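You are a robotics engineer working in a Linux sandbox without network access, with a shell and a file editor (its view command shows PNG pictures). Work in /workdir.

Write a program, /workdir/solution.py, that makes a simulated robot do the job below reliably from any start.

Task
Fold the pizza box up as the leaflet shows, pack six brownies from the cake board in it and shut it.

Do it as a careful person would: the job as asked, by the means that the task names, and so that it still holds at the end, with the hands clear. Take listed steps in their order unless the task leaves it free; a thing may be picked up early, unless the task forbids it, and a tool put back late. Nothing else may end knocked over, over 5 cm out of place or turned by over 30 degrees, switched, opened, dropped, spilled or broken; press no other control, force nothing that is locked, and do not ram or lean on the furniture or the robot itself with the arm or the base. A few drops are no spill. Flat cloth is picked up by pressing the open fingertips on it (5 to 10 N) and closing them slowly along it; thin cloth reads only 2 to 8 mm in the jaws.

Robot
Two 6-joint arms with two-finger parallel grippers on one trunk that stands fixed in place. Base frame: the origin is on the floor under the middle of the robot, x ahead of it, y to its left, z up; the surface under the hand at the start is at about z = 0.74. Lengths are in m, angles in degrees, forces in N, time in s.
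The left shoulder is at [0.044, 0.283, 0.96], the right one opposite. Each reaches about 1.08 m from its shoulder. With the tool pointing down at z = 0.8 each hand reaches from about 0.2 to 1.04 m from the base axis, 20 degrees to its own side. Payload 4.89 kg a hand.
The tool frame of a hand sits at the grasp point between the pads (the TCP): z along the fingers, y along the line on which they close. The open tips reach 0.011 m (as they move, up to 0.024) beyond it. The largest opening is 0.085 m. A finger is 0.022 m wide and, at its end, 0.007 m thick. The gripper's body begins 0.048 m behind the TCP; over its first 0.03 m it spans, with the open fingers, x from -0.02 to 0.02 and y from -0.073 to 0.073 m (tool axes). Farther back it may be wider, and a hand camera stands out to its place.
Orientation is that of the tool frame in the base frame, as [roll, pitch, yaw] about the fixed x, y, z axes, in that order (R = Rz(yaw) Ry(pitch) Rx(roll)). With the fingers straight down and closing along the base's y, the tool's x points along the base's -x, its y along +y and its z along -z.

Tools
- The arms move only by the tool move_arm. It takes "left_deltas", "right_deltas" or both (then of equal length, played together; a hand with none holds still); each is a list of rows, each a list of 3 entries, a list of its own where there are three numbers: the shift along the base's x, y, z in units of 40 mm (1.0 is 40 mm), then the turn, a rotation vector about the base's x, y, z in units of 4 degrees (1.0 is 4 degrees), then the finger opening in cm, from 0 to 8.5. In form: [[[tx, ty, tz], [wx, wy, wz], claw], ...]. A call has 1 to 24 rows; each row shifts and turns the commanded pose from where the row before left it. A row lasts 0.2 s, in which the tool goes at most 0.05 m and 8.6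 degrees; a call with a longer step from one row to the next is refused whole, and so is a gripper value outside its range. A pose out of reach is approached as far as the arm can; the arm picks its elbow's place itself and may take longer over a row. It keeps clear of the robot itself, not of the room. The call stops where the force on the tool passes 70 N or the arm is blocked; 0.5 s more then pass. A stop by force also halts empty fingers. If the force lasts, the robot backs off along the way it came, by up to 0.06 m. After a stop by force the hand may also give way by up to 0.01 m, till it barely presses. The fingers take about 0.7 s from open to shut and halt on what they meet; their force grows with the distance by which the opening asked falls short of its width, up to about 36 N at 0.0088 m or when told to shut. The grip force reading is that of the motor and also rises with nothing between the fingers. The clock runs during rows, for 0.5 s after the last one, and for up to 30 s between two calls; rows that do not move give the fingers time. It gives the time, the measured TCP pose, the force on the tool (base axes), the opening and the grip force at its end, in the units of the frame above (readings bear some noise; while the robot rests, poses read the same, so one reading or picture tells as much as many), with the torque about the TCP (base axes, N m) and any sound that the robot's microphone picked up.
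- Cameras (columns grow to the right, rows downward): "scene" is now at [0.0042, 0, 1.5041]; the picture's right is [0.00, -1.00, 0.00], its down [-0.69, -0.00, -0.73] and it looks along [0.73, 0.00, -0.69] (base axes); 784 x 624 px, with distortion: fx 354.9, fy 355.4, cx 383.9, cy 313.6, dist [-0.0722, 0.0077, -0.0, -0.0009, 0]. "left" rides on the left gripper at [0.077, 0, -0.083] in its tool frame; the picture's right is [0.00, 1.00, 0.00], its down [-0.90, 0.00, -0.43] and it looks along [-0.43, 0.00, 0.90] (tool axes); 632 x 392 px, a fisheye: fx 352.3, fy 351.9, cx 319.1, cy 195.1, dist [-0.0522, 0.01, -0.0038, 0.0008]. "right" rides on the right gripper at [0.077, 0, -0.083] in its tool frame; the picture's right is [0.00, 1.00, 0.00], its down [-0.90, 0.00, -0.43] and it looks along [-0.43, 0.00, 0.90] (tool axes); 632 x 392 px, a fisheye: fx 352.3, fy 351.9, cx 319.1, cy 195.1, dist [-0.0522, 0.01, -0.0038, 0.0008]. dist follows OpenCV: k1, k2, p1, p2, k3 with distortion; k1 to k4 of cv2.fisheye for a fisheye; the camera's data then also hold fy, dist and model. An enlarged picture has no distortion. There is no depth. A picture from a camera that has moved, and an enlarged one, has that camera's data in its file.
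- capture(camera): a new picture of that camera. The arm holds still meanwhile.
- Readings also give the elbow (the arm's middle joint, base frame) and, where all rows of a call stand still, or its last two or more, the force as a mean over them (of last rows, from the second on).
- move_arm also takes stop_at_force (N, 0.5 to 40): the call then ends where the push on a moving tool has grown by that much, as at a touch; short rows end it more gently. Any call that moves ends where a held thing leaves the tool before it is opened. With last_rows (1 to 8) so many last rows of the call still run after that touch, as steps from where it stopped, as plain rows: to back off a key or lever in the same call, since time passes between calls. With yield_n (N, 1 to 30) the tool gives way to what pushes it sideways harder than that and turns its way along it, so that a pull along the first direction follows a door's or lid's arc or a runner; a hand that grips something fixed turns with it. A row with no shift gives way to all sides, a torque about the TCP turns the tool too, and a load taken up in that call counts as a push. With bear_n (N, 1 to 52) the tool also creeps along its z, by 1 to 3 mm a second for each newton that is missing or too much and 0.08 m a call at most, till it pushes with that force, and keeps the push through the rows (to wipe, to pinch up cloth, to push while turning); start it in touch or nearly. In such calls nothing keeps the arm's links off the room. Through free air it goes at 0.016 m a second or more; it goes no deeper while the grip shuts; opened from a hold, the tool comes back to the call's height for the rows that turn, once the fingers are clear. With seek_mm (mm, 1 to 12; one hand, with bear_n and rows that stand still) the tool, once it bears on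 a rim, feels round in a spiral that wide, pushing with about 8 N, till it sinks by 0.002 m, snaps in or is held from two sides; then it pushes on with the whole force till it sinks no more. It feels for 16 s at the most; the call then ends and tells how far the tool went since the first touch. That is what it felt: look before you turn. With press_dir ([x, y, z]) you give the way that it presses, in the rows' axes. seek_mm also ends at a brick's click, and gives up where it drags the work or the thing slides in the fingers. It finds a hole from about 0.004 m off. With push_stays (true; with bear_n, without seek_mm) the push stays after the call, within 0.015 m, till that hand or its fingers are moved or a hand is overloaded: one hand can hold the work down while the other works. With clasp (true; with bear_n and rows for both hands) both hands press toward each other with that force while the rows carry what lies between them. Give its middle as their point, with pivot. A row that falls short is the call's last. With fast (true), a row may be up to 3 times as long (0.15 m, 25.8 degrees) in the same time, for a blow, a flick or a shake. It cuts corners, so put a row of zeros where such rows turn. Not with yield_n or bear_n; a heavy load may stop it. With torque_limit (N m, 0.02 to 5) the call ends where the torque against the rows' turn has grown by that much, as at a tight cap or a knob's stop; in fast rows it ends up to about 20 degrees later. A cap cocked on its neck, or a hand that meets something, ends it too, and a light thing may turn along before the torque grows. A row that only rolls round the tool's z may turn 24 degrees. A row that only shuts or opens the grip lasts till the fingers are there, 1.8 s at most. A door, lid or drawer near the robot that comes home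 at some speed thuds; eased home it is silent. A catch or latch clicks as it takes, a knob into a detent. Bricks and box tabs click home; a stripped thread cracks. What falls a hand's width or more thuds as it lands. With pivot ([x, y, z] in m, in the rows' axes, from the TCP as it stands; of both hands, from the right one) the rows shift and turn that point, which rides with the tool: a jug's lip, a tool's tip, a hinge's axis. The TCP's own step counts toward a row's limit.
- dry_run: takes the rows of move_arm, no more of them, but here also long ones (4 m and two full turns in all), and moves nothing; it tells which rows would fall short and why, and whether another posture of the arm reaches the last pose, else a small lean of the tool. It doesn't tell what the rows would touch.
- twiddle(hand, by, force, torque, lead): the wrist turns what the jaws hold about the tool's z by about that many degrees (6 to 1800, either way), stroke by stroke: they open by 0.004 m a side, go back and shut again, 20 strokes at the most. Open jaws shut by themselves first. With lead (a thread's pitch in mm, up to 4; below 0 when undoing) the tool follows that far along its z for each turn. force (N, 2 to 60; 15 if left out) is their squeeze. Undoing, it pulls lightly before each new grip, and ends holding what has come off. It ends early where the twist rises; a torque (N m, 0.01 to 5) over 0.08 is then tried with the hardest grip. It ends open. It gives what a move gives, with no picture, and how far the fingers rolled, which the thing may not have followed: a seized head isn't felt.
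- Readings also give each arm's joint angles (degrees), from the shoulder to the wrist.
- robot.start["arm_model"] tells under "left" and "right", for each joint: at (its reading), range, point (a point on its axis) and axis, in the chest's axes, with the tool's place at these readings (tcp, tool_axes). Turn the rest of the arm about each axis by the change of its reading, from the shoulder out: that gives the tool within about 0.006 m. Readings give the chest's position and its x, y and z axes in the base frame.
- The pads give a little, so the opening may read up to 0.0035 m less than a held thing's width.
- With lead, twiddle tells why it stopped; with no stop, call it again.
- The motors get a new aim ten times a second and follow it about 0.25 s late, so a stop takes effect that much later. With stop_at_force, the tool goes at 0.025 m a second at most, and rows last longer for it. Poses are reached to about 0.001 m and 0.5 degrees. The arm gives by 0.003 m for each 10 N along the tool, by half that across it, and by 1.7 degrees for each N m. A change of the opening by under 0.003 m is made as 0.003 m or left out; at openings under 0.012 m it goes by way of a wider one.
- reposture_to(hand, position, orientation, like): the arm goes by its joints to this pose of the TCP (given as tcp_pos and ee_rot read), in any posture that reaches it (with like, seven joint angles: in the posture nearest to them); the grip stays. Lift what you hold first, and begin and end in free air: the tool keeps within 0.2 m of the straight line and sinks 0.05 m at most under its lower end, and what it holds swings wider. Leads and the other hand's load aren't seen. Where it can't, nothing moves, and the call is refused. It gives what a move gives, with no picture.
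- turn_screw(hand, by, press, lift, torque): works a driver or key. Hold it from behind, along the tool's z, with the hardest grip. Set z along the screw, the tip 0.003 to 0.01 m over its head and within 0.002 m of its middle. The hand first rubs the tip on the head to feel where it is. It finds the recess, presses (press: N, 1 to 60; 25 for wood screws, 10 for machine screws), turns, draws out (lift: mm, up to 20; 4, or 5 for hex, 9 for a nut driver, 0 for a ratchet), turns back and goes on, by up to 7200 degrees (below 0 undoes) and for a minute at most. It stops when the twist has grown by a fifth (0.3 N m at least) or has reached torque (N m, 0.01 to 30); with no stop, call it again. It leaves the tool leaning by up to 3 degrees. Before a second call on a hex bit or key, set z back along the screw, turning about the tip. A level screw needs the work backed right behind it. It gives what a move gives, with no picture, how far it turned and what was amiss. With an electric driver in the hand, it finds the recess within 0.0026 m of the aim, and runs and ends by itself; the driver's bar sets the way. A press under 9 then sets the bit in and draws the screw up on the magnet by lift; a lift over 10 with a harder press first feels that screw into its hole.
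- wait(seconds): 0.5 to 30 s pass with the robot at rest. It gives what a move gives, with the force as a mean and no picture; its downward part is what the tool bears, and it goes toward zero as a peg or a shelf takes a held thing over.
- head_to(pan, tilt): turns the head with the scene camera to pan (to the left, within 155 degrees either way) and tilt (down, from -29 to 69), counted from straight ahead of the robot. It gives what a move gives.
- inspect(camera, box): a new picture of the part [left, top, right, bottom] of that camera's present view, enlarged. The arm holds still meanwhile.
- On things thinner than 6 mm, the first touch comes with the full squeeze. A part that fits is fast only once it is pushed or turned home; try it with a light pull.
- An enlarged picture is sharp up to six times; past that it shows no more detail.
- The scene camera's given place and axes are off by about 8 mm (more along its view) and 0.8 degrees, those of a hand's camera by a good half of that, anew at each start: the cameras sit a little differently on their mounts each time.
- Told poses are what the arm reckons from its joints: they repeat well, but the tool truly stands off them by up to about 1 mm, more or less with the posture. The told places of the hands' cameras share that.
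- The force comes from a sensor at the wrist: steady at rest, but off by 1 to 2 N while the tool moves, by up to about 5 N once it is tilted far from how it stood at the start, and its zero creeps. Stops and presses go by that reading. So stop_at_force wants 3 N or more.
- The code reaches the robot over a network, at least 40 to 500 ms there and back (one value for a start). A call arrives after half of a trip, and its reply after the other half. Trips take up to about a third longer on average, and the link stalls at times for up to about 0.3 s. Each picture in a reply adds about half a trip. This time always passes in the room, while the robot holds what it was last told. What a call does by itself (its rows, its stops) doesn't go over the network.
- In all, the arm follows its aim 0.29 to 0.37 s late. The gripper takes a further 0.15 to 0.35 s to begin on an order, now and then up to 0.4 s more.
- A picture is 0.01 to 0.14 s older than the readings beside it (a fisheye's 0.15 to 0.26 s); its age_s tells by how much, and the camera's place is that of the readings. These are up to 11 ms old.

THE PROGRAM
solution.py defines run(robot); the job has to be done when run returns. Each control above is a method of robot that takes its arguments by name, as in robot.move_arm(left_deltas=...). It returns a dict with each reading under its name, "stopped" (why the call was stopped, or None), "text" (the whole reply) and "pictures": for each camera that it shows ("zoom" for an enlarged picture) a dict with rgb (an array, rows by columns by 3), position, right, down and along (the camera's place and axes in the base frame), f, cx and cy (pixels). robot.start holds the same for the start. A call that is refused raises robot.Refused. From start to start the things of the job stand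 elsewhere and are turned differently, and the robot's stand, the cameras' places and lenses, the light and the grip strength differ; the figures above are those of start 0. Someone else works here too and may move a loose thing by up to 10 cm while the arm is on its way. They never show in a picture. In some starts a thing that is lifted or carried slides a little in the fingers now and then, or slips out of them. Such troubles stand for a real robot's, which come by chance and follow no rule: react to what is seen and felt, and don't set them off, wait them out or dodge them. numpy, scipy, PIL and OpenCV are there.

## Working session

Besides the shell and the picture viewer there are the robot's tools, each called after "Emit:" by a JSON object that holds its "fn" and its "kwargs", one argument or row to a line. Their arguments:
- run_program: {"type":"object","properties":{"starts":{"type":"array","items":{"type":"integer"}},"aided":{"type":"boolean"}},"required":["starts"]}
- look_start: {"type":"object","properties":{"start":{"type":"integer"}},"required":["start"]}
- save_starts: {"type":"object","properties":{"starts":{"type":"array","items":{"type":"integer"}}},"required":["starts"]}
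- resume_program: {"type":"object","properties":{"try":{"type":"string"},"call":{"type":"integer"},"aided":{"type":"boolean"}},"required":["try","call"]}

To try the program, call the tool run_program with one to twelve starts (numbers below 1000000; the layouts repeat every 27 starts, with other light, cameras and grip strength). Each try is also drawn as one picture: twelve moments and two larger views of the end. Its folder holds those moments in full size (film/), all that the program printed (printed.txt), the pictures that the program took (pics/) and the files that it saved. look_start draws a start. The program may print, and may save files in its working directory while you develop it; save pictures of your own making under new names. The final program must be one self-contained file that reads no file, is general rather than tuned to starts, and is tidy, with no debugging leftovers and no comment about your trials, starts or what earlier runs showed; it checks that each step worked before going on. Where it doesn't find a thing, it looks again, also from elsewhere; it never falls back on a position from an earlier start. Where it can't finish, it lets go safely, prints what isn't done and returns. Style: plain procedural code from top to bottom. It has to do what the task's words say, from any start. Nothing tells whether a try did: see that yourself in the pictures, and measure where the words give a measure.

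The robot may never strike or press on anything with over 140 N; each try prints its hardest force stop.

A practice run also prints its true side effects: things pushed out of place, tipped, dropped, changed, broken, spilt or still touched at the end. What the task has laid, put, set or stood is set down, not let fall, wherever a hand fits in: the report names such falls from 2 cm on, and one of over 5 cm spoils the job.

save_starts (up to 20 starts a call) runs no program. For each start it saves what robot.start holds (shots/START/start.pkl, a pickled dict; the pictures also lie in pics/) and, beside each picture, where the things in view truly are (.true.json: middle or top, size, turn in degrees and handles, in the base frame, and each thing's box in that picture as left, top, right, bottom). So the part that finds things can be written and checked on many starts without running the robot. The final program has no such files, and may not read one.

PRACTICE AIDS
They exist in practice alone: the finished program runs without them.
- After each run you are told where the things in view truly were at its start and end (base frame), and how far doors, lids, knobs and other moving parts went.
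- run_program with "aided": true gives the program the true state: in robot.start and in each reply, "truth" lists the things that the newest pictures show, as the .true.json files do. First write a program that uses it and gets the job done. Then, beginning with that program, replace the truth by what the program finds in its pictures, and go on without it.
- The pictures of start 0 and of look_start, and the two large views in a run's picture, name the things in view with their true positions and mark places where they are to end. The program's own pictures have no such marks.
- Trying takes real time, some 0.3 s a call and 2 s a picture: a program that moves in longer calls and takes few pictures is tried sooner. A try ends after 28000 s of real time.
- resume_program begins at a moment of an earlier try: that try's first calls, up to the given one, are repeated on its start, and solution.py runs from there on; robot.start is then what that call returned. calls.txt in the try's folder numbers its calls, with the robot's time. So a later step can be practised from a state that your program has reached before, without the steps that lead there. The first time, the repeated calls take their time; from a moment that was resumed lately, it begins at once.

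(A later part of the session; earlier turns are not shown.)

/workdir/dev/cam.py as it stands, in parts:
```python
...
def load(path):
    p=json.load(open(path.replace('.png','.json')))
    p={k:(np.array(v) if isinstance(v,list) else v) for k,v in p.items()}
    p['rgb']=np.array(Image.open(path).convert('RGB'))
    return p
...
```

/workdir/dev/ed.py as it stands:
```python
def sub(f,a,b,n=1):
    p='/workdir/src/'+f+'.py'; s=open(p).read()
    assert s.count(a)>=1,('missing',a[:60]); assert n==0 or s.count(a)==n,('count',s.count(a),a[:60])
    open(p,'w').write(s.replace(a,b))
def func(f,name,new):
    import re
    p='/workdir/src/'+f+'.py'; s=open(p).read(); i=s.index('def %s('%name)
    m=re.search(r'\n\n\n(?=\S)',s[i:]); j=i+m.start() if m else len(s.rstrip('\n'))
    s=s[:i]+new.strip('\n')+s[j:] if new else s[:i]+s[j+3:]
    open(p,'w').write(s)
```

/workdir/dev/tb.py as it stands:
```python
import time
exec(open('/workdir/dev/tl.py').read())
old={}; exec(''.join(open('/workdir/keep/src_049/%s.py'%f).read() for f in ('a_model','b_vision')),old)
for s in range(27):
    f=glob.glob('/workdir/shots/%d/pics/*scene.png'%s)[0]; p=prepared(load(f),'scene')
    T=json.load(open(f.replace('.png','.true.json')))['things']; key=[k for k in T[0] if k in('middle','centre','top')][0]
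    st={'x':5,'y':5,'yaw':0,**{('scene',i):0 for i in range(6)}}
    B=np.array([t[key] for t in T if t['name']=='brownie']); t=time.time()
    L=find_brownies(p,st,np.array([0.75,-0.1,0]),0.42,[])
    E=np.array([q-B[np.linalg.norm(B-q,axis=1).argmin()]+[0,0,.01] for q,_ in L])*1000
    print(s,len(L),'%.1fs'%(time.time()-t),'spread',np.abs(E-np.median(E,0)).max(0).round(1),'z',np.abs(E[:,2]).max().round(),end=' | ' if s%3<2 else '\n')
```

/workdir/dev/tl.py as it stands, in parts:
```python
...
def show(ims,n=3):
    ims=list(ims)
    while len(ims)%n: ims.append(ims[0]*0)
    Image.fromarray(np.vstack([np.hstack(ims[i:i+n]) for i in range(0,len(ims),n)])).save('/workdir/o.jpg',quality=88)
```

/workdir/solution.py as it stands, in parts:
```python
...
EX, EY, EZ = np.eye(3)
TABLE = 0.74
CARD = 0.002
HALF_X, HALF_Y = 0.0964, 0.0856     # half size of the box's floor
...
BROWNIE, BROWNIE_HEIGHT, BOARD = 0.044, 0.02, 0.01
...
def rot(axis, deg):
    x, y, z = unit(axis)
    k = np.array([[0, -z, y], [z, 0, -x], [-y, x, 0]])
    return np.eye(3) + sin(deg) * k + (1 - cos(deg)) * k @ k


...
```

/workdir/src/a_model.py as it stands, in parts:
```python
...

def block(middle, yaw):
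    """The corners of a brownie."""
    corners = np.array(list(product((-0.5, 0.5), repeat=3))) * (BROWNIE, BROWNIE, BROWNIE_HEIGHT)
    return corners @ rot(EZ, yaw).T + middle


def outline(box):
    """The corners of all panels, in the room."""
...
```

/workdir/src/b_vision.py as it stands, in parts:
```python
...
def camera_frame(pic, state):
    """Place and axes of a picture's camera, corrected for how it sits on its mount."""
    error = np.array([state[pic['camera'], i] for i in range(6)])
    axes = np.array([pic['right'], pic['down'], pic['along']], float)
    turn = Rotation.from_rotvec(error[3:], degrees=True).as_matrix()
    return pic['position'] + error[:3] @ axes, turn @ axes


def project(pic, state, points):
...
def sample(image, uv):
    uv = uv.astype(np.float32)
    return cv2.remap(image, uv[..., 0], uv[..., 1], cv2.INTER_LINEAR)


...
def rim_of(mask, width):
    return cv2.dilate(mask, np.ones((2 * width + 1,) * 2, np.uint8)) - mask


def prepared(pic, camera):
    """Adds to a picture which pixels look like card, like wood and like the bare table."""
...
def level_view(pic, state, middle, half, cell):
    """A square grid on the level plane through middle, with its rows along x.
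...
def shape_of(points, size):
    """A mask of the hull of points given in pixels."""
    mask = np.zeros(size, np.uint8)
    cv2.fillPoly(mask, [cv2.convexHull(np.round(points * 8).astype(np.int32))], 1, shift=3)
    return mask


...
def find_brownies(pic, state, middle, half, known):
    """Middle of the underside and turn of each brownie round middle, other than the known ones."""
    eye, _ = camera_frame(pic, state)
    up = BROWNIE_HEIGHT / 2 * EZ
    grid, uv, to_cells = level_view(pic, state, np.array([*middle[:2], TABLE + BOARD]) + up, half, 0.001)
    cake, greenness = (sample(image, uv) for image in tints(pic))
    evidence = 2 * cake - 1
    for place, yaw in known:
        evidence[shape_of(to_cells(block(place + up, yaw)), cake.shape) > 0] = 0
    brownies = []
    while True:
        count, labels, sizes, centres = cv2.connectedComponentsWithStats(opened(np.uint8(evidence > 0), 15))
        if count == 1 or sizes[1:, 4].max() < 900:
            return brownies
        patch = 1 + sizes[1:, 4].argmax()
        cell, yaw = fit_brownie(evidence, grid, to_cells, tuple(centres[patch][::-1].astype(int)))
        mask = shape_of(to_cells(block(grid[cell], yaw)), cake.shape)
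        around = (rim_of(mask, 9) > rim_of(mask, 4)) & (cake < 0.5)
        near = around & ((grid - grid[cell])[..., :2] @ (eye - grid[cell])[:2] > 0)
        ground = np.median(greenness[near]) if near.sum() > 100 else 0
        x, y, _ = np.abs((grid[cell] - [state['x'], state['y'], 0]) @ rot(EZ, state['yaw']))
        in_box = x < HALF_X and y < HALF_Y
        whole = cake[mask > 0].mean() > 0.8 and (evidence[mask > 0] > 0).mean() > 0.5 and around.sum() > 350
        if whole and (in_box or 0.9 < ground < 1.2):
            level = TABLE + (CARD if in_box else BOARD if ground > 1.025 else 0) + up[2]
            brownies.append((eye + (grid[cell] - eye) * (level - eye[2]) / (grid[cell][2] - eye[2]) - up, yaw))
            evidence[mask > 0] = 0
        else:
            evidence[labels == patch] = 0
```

View /workdir/o.jpg

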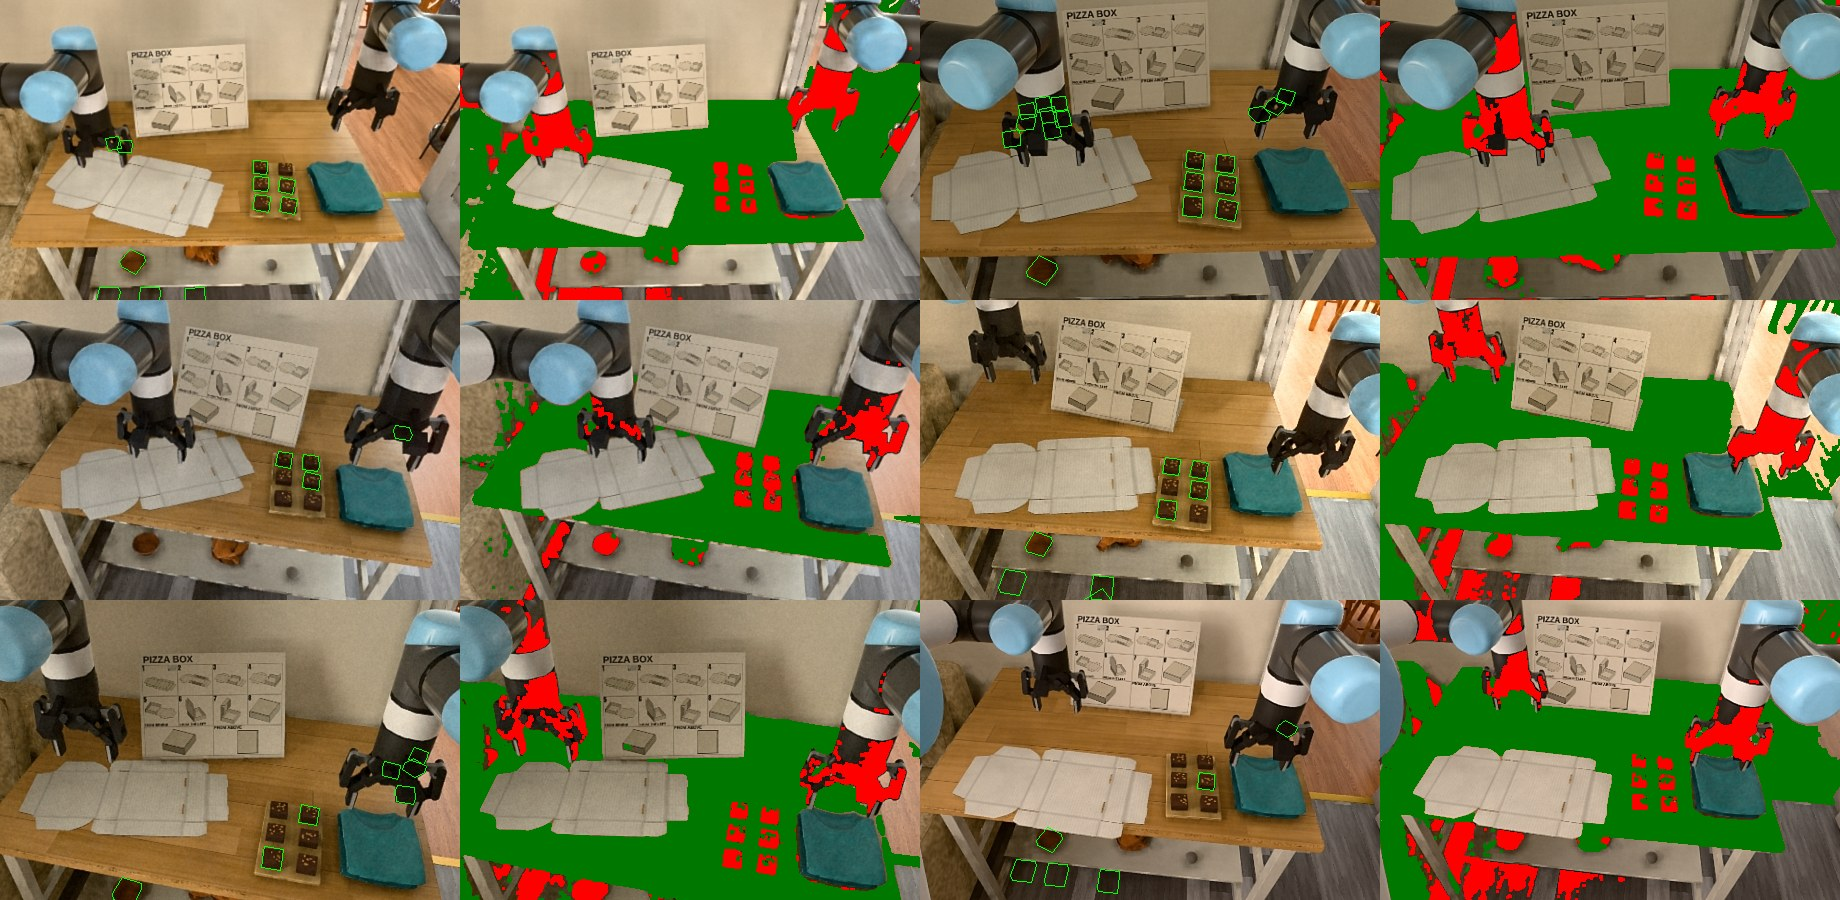

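```bash
cd /workdir && ls runs/049_start10/ runs/049_start10/pics | head -30; ls runs/049_start10/pics | wc -l; grep -n inspect runs/049_start10/calls.txt | cut -c1-150 | head -50; ls -d runs/* | wc -l; du -sh runs
```

```text
runs/049_start10/:
calls.txt
film
film.png
log.txt
pics
printed.txt
snap.pkl
solution.py

runs/049_start10/pics:
000_left.json
000_left.png
000_right.json
000_right.png
000_scene.json
000_scene.png
004_scene.json
004_scene.png
005_zoom.json
005_zoom.png
009_left.json
009_left.png
012_left.json
012_left.png
016_left.json
016_left.png
018_zoom.json
018_zoom.png
019_zoom.json
124
5:5 5.3 s inspect
16:16 21.8 s inspect
17:17 22.1 s inspect
18:18 22.2 s inspect
20:20 25.3 s inspect
27:27 39.1 s inspect
29:29 40.6 s inspect
36:36 50.2 s inspect
38:38 55.2 s inspect
43:43 62.0 s inspect
79:79 125.0 s inspect
81:81 126.1 s inspect
86:86 133.1 s inspect
122:122 197.1 s inspect
127:127 203.7 s inspect
136:136 224.4 s inspect
145:145 246.2 s inspect
154:154 266.7 s inspect
165:165 292.4 s inspect
170:170 298.7 s inspect
184:184 327.2 s inspect
189:189 333.8 s inspect
203:203 362.3 s inspect
208:208 368.8 s inspect
221:221 395.4 s inspect
223:223 396.6 s inspect
228:228 403.7 s inspect
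241:241 431.0 s inspect
260:260 463.6 s inspect
261:261 463.9 s inspect
263:263 465.5 s inspect
268:268 472.3 s inspect
274:274 482.8 s inspect
286:286 508.4 s inspect
288:288 511.1 s inspect
296:296 525.5 s inspect
304:304 540.5 s inspect
318:318 564.9 s inspect
325:325 575.8 s inspect
326:326 576.1 s inspect
337:337 598.1 s inspect
338:338 598.5 s inspect
349:349 619.3 s inspect
350:350 619.6 s inspect
361:361 639.5 s inspect
362:362 639.8 s inspect
373:373 660.2 s inspect
374:374 660.6 s inspect
385:385 678.9 s inspect
386:386 679.2 s inspect
64
942M	runs
```

```bash
cd /workdir && cat > dev/tb3.py <<'E'
exec(open('/workdir/dev/tl.py').read())
import os
old={}; exec(''.join(open('/workdir/keep/src_049/%s.py'%f).read() for f in ('a_model','b_vision')),old)
def zooms(run):
    d='/workdir/runs/'+run
    Z=sorted(glob.glob(d+'/pics/*_zoom.png'),key=lambda f:int(f.split('/')[-1].split('_')[0]))
    calls=[int(l.split()[0]) for l in open(d+'/calls.txt') if 'inspect' in l]
    return dict(zip(calls,Z))
def snaps(run): return pickle.load(open('/workdir/runs/'+run+'/snap.pkl','rb'))[0]
if __name__=='__main__':
  for run in sorted(os.listdir('/workdir/runs')):
    if run[:3] not in ('045','048','049'): continue
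    Z=zooms(run); sn=snaps(run); st=sn[1][2]['state']; f=Z[sn[1][1]+2]
    p=prepared(load(f),'scene'); B=old['single_brownies'](old['prepared'](load(f),'scene'),st)
    rgb=cv2.GaussianBlur(p['rgb'].astype(np.float32),(0,0),1.0)+1; w=np.median(rgb[p['bare']>0],0)
    ins=[];ring=[]
    for q,y in B:
        m=shape_of(project(p,st,block(q+0.01*EZ,y)),p['card'].shape); ins.append(rgb[m>0]/w); ring.append(np.c_[rgb/w if 0 else rgb[(rim_of(m,20)>rim_of(m,8))]/w, p['bare'][(rim_of(m,20)>rim_of(m,8))],p['card'][(rim_of(m,20)>rim_of(m,8))]])
    I=np.vstack(ins); R=np.vstack(ring)
    print(run,len(B),'wood',w,'cake',np.median(I,0),'b/r %.2f'%np.median(I[:,2]/I[:,0]),'ring',np.median(R[:,:3],0),'bare %.2f card %.2f'%tuple(R[:,3:].mean(0)))
E
python3 dev/tb3.py
```

```text
Traceback (most recent call last):
  File "/workdir/dev/tb3.py", line 13, in <module>
    Z=zooms(run); sn=snaps(run); st=sn[1][2]['state']; f=Z[sn[1][1]+2]
                     ~~~~~^^^^^
  File "/workdir/dev/tb3.py", line 9, in snaps
    def snaps(run): return pickle.load(open('/workdir/runs/'+run+'/snap.pkl','rb'))[0]
                                       ~~~~^^^^^^^^^^^^^^^^^^^^^^^^^^^^^^^^^^^^^^^
FileNotFoundError: [Errno 2] No such file or directory: '/workdir/runs/045_start11/snap.pkl'
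```

```bash
cd /workdir && sed -i "s/('045','048','049')/('048','049')/" dev/tb3.py && python3 dev/tb3.py
```

```text
048_start0 6 wood [169.88 121.03  53.82] cake [0.41 0.33 0.26] b/r 0.63 ring [0.91 0.97 1.02] bare 0.92 card 0.00
048_start6 6 wood [156.16 113.94  51.27] cake [0.4  0.31 0.26] b/r 0.66 ring [0.92 0.98 1.08] bare 0.98 card 0.00
049_start1 6 wood [123.43  84.54  31.15] cake [0.4  0.31 0.23] b/r 0.58 ring [0.93 0.99 1.11] bare 0.95 card 0.00
049_start10 6 wood [139.55  98.1   39.54] cake [0.43 0.34 0.29] b/r 0.69 ring [0.86 0.9  0.91] bare 0.95 card 0.00
049_start11 6 wood [142.33 102.7   40.28] cake [0.4  0.33 0.22] b/r 0.57 ring [0.88 0.92 0.93] bare 0.96 card 0.00
049_start15 6 wood [143.05 100.41  42.89] cake [0.42 0.35 0.29] b/r 0.69 ring [0.88 0.94 0.96] bare 0.97 card 0.00
049_start2 6 wood [136.32 100.62  53.22] cake [0.4  0.32 0.3 ] b/r 0.76 ring [0.9  0.95 1.01] bare 0.91 card 0.00
049_start3 6 wood [165.83 117.55  51.86] cake [0.43 0.35 0.28] b/r 0.66 ring [0.92 0.97 1.02] bare 0.95 card 0.00
049_start5 6 wood [135.93  95.07  39.57] cake [0.42 0.34 0.31] b/r 0.75 ring [0.87 0.92 0.95] bare 0.95 card 0.00
049_start8 6 wood [153.08 103.64  45.95] cake [0.42 0.32 0.26] b/r 0.65 ring [0.91 0.97 1.05] bare 0.96 card 0.00
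```

```bash
cd /workdir && cat > /tmp/e.py <<'E'
exec(open('/workdir/dev/ed.py').read())
func('b_vision','tints','''
def tints(pic):
    """Per pixel: is it dark and reddish like cake, and how green is it beside the table's wood?"""
    rgb = cv2.GaussianBlur(pic['rgb'].astype(np.float32), (0, 0), 1.0) + 1
    red, green, _ = cv2.split(rgb / np.median(rgb[pic['bare'] > 0], 0))
    cake = (green < 0.53) & (green < 1.12 * red) | (green < 0.62) & (green < 0.92 * red)
    return cake.astype(np.float32), green / red
''')
func('b_vision','fit_brownie','''
def fit_brownie(evidence, grid, to_cells, cell):
    """The cell near this one, and the turn, at which a brownie's silhouette has most cake inside and least around."""
    reach, margin = 25, 55
    size = 2 * (reach + margin) + 1
    window = np.pad(evidence, reach + margin)[cell[0]:cell[0] + size, cell[1]:cell[1] + size]
    best = (-np.inf,)
    for yaw in range(-45, 45, 2):
        mask = shape_of(to_cells(block(grid[cell], yaw)) - cell[::-1] + margin, (2 * margin + 1,) * 2)
        scores = cv2.matchTemplate(window, (mask - 0.8 * rim_of(mask, 4)).astype(np.float32), cv2.TM_CCORR)
        _, score, _, (j, i) = cv2.minMaxLoc(scores / mask.sum())
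        best = max(best, (score, yaw, i, j))
    _, yaw, i, j = best
    return tuple(np.clip(np.add(cell, (i, j)) - reach, 0, len(grid) - 1)), yaw
''')
func('b_vision','find_brownies','''
def find_brownies(pic, state, middle, half, known):
    """Middle of the underside and turn of each brownie round middle, other than the known ones."""
    eye, _ = camera_frame(pic, state)
    up = BROWNIE_HEIGHT / 2 * EZ
    grid, uv, to_cells = level_view(pic, state, np.array([*middle[:2], TABLE + BOARD]) + up, half, 0.001)
    cake, greenness, bare, card = (sample(image, uv) for image in (*tints(pic), pic['bare'], pic['card']))
    evidence = 2 * cake - 1
    for place, yaw in known:
        evidence[shape_of(to_cells(block(place + up, yaw)), cake.shape) > 0] = 0
    untried = np.uint8((cv2.blur(bare + card, (120, 120)) > 0.2) & (cv2.blur(np.float32(greenness < 0.92), (40, 40)) > 0.4))
    brownies = []
    while True:
        _, share, _, (j, i) = cv2.minMaxLoc(cv2.blur(np.maximum(evidence, 0), (40, 40)) * untried)
        if share < 0.6:
            return brownies
        cv2.circle(untried, (j, i), 20, 0, -1)
        cell, yaw = fit_brownie(evidence, grid, to_cells, (i, j))
        mask = shape_of(to_cells(block(grid[cell], yaw)), cake.shape)
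        around = rim_of(mask, 9) > rim_of(mask, 4)
        in_box = (np.abs((grid[cell] - [state['x'], state['y'], 0]) @ rot(EZ, state['yaw']))[:2] < (HALF_X, HALF_Y)).all()
        whole = cake[mask > 0].mean() > 0.75 and (evidence[mask > 0] > 0).mean() > 0.5
        if whole and np.median(greenness[mask > 0]) < 0.92 and (in_box or bare[around].mean() > 0.4):
            near = around & (bare > 0.5) & ((grid - grid[cell])[..., :2] @ (eye - grid[cell])[:2] > 0)
            on_board = not near.any() or np.median(greenness[near]) > 1.025
            level = TABLE + (CARD if in_box else BOARD * on_board) + up[2]
            brownies.append((eye + (grid[cell] - eye) * (level - eye[2]) / (grid[cell][2] - eye[2]) - up, yaw))
            evidence[mask > 0] = 0
''')
E
python3 /tmp/e.py; cat > dev/tb4.py <<'E'
__name__='x'; exec(open('/workdir/dev/tb3.py').read())
import time
ims=[]
for run in sorted(os.listdir('/workdir/runs')):
    if run[:3] not in ('048','049'): continue
    Z=zooms(run); sn=snaps(run); st=sn[1][2]['state']
    for k in (1,2):
        f=Z[sn[1][1]+k]
        p=prepared(load(f),'scene'); B=old['single_brownies'](old['prepared'](load(f),'scene'),st); t=time.time()
        L=find_brownies(p,st,np.array([0.75,-0.1,0]),0.42 if k==1 else 0.25,[])
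        E=[]
        for q,y in L:
            o,oy=min(B,key=lambda b:np.linalg.norm(b[0]-q)); E.append([*(q-o)*1000,(y-oy+45)%90-45])
        E=np.array(E); print(run,k,len(B),len(L),'%.1fs'%(time.time()-t),E.mean(0),np.abs(E).max(0))
E
python3 dev/tb4.py; python3 dev/tb.py
```

```text
048_start0 1 6 7 1.0s [-24.36  23.76  -1.43  -3.17] [169.74 166.59  10.     6.09]
048_start0 2 6 6 0.4s [-0.53  0.18  0.   -3.69] [1.06 0.63 0.   4.77]
048_start6 1 6 6 1.0s [-0.08  0.31  0.   -3.43] [0.68 0.81 0.   6.01]
048_start6 2 6 6 0.5s [-0.57  0.19  0.   -2.56] [0.89 0.8  0.   4.66]
049_start1 1 6 6 0.8s [ 0.13  0.19  0.   -2.58] [0.87 0.38 0.   3.85]
049_start1 2 6 6 0.4s [ 0.11  0.18  0.   -2.27] [0.53 0.53 0.   3.91]
049_start10 1 6 7 0.9s [-24.95  37.32  -0.    -0.19] [175.81 263.09   0.     3.49]
049_start10 2 6 6 0.6s [-0.46 -0.22 -0.    0.19] [1.3  0.75 0.   2.23]
049_start11 1 6 6 0.9s [-0.73  0.23  0.   -2.45] [1.17 1.32 0.   5.15]
049_start11 2 6 6 0.4s [-0.62  0.21  0.   -1.93] [1.36 1.35 0.   4.82]
049_start15 1 6 6 0.6s [-0.4   0.24  0.   -1.18] [0.99 1.06 0.   1.86]
049_start15 2 6 6 0.4s [-0.74  0.15  0.   -2.05] [1.13 0.7  0.   5.03]
049_start2 1 6 6 0.7s [-0.37  0.2   0.   -3.08] [1.01 0.95 0.   4.44]
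049_start2 2 6 6 0.4s [-0.49  0.2   0.   -2.25] [0.85 1.04 0.   4.16]
049_start3 1 6 6 0.5s [-0.2   0.2   0.   -2.42] [0.41 0.7  0.   3.87]
049_start3 2 6 6 0.4s [-0.62  0.53  0.   -1.64] [1.27 0.97 0.   3.93]
049_start5 1 6 6 0.9s [-0.32 -0.09  0.   -2.1 ] [0.87 0.48 0.   5.62]
049_start5 2 6 6 0.4s [-0.3   0.05  0.   -1.92] [0.89 0.36 0.   5.28]
049_start8 1 6 6 0.8s [-0.25 -0.01 -0.   -3.38] [0.69 0.54 0.   5.59]
049_start8 2 6 6 0.5s [-0.34 -0.01 -0.   -1.15] [0.98 0.38 0.   2.65]
0 6 1.1s spread [1.6 4.4 0. ] z 10.0 | 1 7 0.8s spread [170.5 335.6  10. ] z 10.0 | 2 3 1.3s spread [1. 1. 0.] z 0.0
3 6 1.6s spread [ 6.3  1.  10. ] z 10.0 | 4 6 0.9s spread [1.5 2.  0. ] z 0.0 | 5 5 1.2s spread [3.1 1.  0. ] z 10.0
6 4 1.2s spread [1.5 0.5 0. ] z 0.0 | 7 6 0.9s spread [4.5 1.  0. ] z 0.0 | 8 5 1.2s spread [1. 1. 0.] z 0.0
9 2 1.0s spread [ 79.5 156.5   0. ] z 0.0 | 10 5 0.8s spread [176. 263.   0.] z 0.0 | 11 2 0.8s spread [ 8.5 67.5  0. ] z 0.0
12 6 0.8s spread [ 9.9  2.4 10. ] z 10.0 | 13 7 1.4s spread [232.1 342.9  10. ] z 10.0 | 14 6 1.2s spread [2.6 1.1 0. ] z 10.0
15 7 1.7s spread [189.2 311.7  10. ] z 10.0 | 16 6 1.1s spread [6.6 1.4 0. ] z 10.0 | 17 4 0.9s spread [3.  1.5 0. ] z 0.0
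18 7 1.2s spread [203.2 304.   10. ] z 10.0 | 19 4 1.5s spread [ 84.9 377.8   5. ] z 10.0 | 20 5 2.0s spread [ 7.1  1.3 10. ] z 10.0
21 6 1.2s spread [ 7.1  1.6 10. ] z 10.0 | 22 1 1.4s spread [0. 0. 0.] z 0.0 | 23 7 1.5s spread [163.3 187.   10. ] z 10.0
24 6 1.2s spread [ 8.8  1.5 10. ] z 10.0 | 25 6 2.0s spread [10.1  2.  10. ] z 10.0 | 26 6 0.9s spread [4. 2. 0.] z 0.0
```

```bash
cd /workdir && python3 -c "
import json,glob
T=json.load(open(glob.glob('shots/0/pics/*scene.true.json')[0]))['things']
print([t for t in T if t['name']=='brownie'][:2])"
cat > dev/tb4.py <<'E'
__name__='x'; exec(open('/workdir/dev/tb3.py').read())
import time
ims=[]
for run in sorted(os.listdir('/workdir/runs')):
    if run[:3] not in ('048','049'): continue
    T=[t for t in json.load(open(glob.glob('/workdir/shots/%s/pics/*scene.true.json'%run.split('start')[1])[0]))['things'] if t['name']=='brownie']
    Z=zooms(run); sn=snaps(run); st=sn[1][2]['state']
    def err(L):
        E=[]
        for q,y in L:
            t=min(T,key=lambda t:np.linalg.norm(t['centre']-q)); E.append([*(q-t['centre']+[0,0,.01])*1000,(y-t['yaw']+45)%90-45])
        E=np.array(E); return '%d %s %s'%(len(L),E.mean(0).round(1),np.abs(E).max(0).round(1))
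    for k in (1,2):
        f=Z[sn[1][1]+k]
        p=prepared(load(f),'scene'); B=old['single_brownies'](old['prepared'](load(f),'scene'),st); t=time.time()
        L=find_brownies(p,st,np.array([0.75,-0.1,0]),0.42 if k==1 else 0.25,[])
        if k==2 or len(L)!=6: print(run,k,'old',err(B),'new',err(L))
E
python3 dev/tb4.py
```

```text
[{'name': 'brownie', 'centre': [0.786, -0.272, 0.76], 'size': [0.044, 0.044, 0.02], 'yaw': -98.0, 'tilt': 0, 'foot_top_z': [0.75, 0.77], 'box': [459, 309, 475, 324]}, {'name': 'brownie', 'centre': [0.795, -0.195, 0.76], 'size': [0.044, 0.044, 0.02], 'yaw': -97.0, 'tilt': 0, 'foot_top_z': [0.75, 0.77], 'box': [434, 308, 449, 322]}]
048_start0 1 old 6 [-1.5  1.2 -0.   0.9] [2.2 1.8 0.  1.6] new 7 [-26.   24.9  -1.4  -2.4] [171.9 167.6  10.    5. ]
048_start0 2 old 6 [-1.8  1.  -0.   0.5] [2.2 1.6 0.  0.8] new 6 [-2.3  1.2 -0.  -3.2] [3. 2. 0. 4.]
048_start6 2 old 6 [-2.1 -0.4 -0.   0.2] [2.3 0.8 0.  0.7] new 6 [-2.7 -0.2 -0.  -2.3] [3. 1. 0. 5.]
049_start1 2 old 6 [ 0.4  0.2 -0.   0.4] [1.  0.7 0.  1.1] new 6 [ 0.5  0.3 -0.  -1.8] [1. 1. 0. 3.]
049_start10 1 old 6 [-1.2  0.8 -0.   1.1] [1.4 0.9 0.  2.6] new 7 [-26.1  38.1  -0.    1. ] [177. 264.   0.   2.]
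049_start10 2 old 6 [-1.5  0.6 -0.   1. ] [1.8 0.7 0.  2.1] new 6 [-2.   0.3 -0.   1.2] [3. 1. 0. 2.]
049_start11 2 old 6 [-2.9  1.3 -0.   0.4] [3.6 2.  0.  1.6] new 6 [-3.5  1.5 -0.  -1.5] [5. 3. 0. 5.]
049_start15 2 old 6 [ 0.2  0.3 -0.   0.6] [1.3 0.8 0.  1. ] new 6 [-0.5  0.5 -0.  -1.5] [1. 1. 0. 4.]
049_start2 2 old 6 [-0.   0.5 -0.   0.4] [0.5 1.  0.  1.2] new 6 [-0.5  0.7  0.  -1.8] [1. 2. 0. 4.]
049_start3 2 old 6 [-0.7 -1.2 -0.   0.6] [1.1 1.5 0.  1.1] new 6 [-1.3 -0.7 -0.  -1. ] [2. 1. 0. 3.]
049_start5 2 old 6 [-1.   0.5 -0.   0.9] [1.2 0.9 0.  1.6] new 6 [-1.3  0.5 -0.  -1. ] [2. 1. 0. 4.]
049_start8 2 old 6 [ 0.8 -1.8 -0.   1. ] [1.  2.7 0.  1.4] new 6 [ 0.5 -1.8 -0.  -0.2] [1. 3. 0. 2.]
```

```bash
cd /workdir && cat > /tmp/e.py <<'E'
exec(open('/workdir/dev/ed.py').read())
func('a_model','block','''
def block(middle, yaw):
    """Points on the bevelled corners of a brownie."""
    corners = np.array(list(product((-0.5, 0.5), repeat=3)))
    size = np.array([BROWNIE, BROWNIE, BROWNIE_HEIGHT])
    return np.vstack([corners * (size - 0.005 * (1 - axis)) for axis in np.eye(3)]) @ rot(EZ, yaw).T + middle
''')
sub('b_vision','''        if whole and np.median(greenness[mask > 0]) < 0.92 and (in_box or bare[around].mean() > 0.4):
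            near = around & (bare > 0.5) & ((grid - grid[cell])[..., :2] @ (eye - grid[cell])[:2] > 0)
            on_board = not near.any() or np.median(greenness[near]) > 1.025
''','''        near = around & ((grid - grid[cell])[..., :2] @ (eye - grid[cell])[:2] > 0)
        on_table = bare[around].mean() > 0.4 and (bare + cake)[near].mean() > 0.7 and bare[near].mean() > 0.2
        if whole and np.median(greenness[mask > 0]) < 0.92 and (in_box or on_table):
            on_board = on_table and np.median(greenness[near & (bare > 0)]) > 1.025
''')
E
python3 /tmp/e.py; python3 dev/tb4.py
```

```text
048_start0 2 old 6 [-1.8  1.  -0.   0.5] [2.2 1.6 0.  0.8] new 6 [-2.2  1.3 -0.  -0.8] [3. 2. 0. 2.]
048_start6 2 old 6 [-2.1 -0.4 -0.   0.2] [2.3 0.8 0.  0.7] new 6 [-2.2 -0.3 -0.  -1.3] [3. 1. 0. 3.]
049_start1 2 old 6 [ 0.4  0.2 -0.   0.4] [1.  0.7 0.  1.1] new 6 [ 0.5  0.5 -0.  -0.8] [2. 1. 0. 3.]
049_start10 2 old 6 [-1.5  0.6 -0.   1. ] [1.8 0.7 0.  2.1] new 6 [-1.5  0.2 -0.   0.5] [2. 1. 0. 2.]
049_start11 2 old 6 [-2.9  1.3 -0.   0.4] [3.6 2.  0.  1.6] new 6 [-2.8  1.3 -0.  -0.2] [4. 2. 0. 2.]
049_start15 2 old 6 [ 0.2  0.3 -0.   0.6] [1.3 0.8 0.  1. ] new 6 [-0.8  0.5 -0.  -0.2] [4. 1. 0. 3.]
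049_start2 2 old 6 [-0.   0.5 -0.   0.4] [0.5 1.  0.  1.2] new 6 [-0.8  1.   0.  -1.8] [4. 1. 0. 4.]
049_start3 2 old 6 [-0.7 -1.2 -0.   0.6] [1.1 1.5 0.  1.1] new 6 [-1.2 -0.8 -0.  -1.3] [3. 1. 0. 3.]
049_start5 2 old 6 [-1.   0.5 -0.   0.9] [1.2 0.9 0.  1.6] new 6 [-1.2  0.5 -0.   0.3] [2. 1. 0. 2.]
049_start8 2 old 6 [ 0.8 -1.8 -0.   1. ] [1.  2.7 0.  1.4] new 6 [ 0.7 -1.7 -0.   0.8] [1. 3. 0. 2.]
```

```bash
cd /workdir && cat > dev/tb5.py <<'E'
__name__='x'; exec(open('/workdir/dev/tb3.py').read())
ims=[]
for run in ('048_start0','048_start6','049_start10','049_start11'):
    Z=zooms(run); sn=snaps(run); known=[]
    for n,c,s in sn:
        if not 20<=n<=25: continue
        st=s['state']; f=Z[min(k for k in Z if k>c)]; p=prepared(load(f),'scene')
        L=find_brownies(p,st,np.array([st['x'],st['y'],0]),0.15,known); known+=L
        print(run,n,[((rot(EZ,-st['yaw'])@(q-[st['x'],st['y'],TABLE])*1000).round().astype(int).tolist(),round(y-st['yaw'])) for q,y in L])
    L=find_brownies(p,st,np.array([st['x'],st['y'],0]),0.15,[])
    print('   all',[((rot(EZ,-st['yaw'])@(q-[st['x'],st['y'],TABLE])*1000).round().astype(int).tolist()[:2],round(y-st['yaw'])) for q,y in L])
    im=p['rgb'].copy()
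    for q,y in known: cv2.polylines(im,[cv2.convexHull(project(p,st,block(q+0.01*EZ,y)).astype(np.int32))],True,(0,255,0),1)
    ims.append(cv2.resize(im,(700,560)))
show(ims,2)
E
python3 dev/tb5.py; grep -h END runs/04[89]_start{0,6,10,11}/log.txt 2>/dev/null| cut -c100-400
```

```text
048_start0 20 [([12, -149, 10], -11), ([34, 54, 2], 1)]
048_start0 21 [([-32, 53, 2], -3)]
048_start0 22 [([33, 6, 2], 1)]
048_start0 23 [([-32, 7, 2], 1)]
048_start0 24 [([34, -43, 2], 3)]
048_start0 25 [([-32, -44, 2], -1)]
   all [([33, -44], 1), ([-32, 53], -3), ([-32, 7], -1), ([34, 53], 1), ([-32, -44], -1), ([33, 5], 1)]
048_start6 20 [([-58, -144, 10], -1), ([33, 55, 2], 3), ([21, -143, 10], -11)]
048_start6 21 [([-32, 53, 2], -3)]
048_start6 22 [([32, 6, 2], -1)]
048_start6 23 [([-32, 7, 2], -1)]
048_start6 24 [([32, -44, 2], -1)]
048_start6 25 [([-34, -44, 2], -3)]
   all [([-31, 53], -1), ([31, -44], -1), ([32, 5], -1), ([32, 54], -1), ([-32, 7], -3), ([-34, -44], 1)]
049_start10 20 [([-37, -150, 10], -5), ([33, 54, 2], 1)]
049_start10 21 [([-32, 54, 2], 3)]
049_start10 22 [([32, 7, 2], 3)]
049_start10 23 [([-32, 7, 2], 3)]
049_start10 24 [([30, -42, 2], -1)]
049_start10 25 [([-32, -42, 2], -3)]
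   all [([30, -42], -1), ([-32, 53], -3), ([33, 54], 1), ([-32, 6], 1), ([-32, -43], 3), ([31, 6], 3)]
049_start11 20 [([33, 54, 2], 3)]
049_start11 21 [([-32, 54, 2], 3)]
049_start11 22 [([34, 5, 2], -1)]
049_start11 23 [([-34, 4, 2], -3)]
049_start11 24 [([31, -45, 2], -1)]
049_start11 25 [([-36, -44, 2], -3)]
   all [([29, -46], -1), ([-32, 52], 3), ([32, 53], 3), ([-34, 4], -3), ([33, 4], -1), ([-36, -44], -3)]
 55, 12], 0), ([-32, 54, 12], 0), ([33, 5, 12], 0), ([-33, 6, 12], 0), ([34, -42, 12], 0), ([-33, -44, 12], 0)]
 58, 12], 0), ([-34, 56, 12], 0), ([33, 8, 12], 0), ([-33, 8, 12], 0), ([32, -41, 12], 0), ([-35, -41, 12], 0)]
 55, 12], 0), ([-33, 53, 12], 0), ([33, 7, 12], 0), ([-34, 5, 12], 0), ([31, -41, 12], 0), ([-35, -43, 12], 0)]
17, 12], 0), ([-59, 14, 12], 0), ([11, -28, 12], 0), ([-58, -32, 12], 0), ([11, -75, 12], 0), ([-57, -79, 12], 0)]
```

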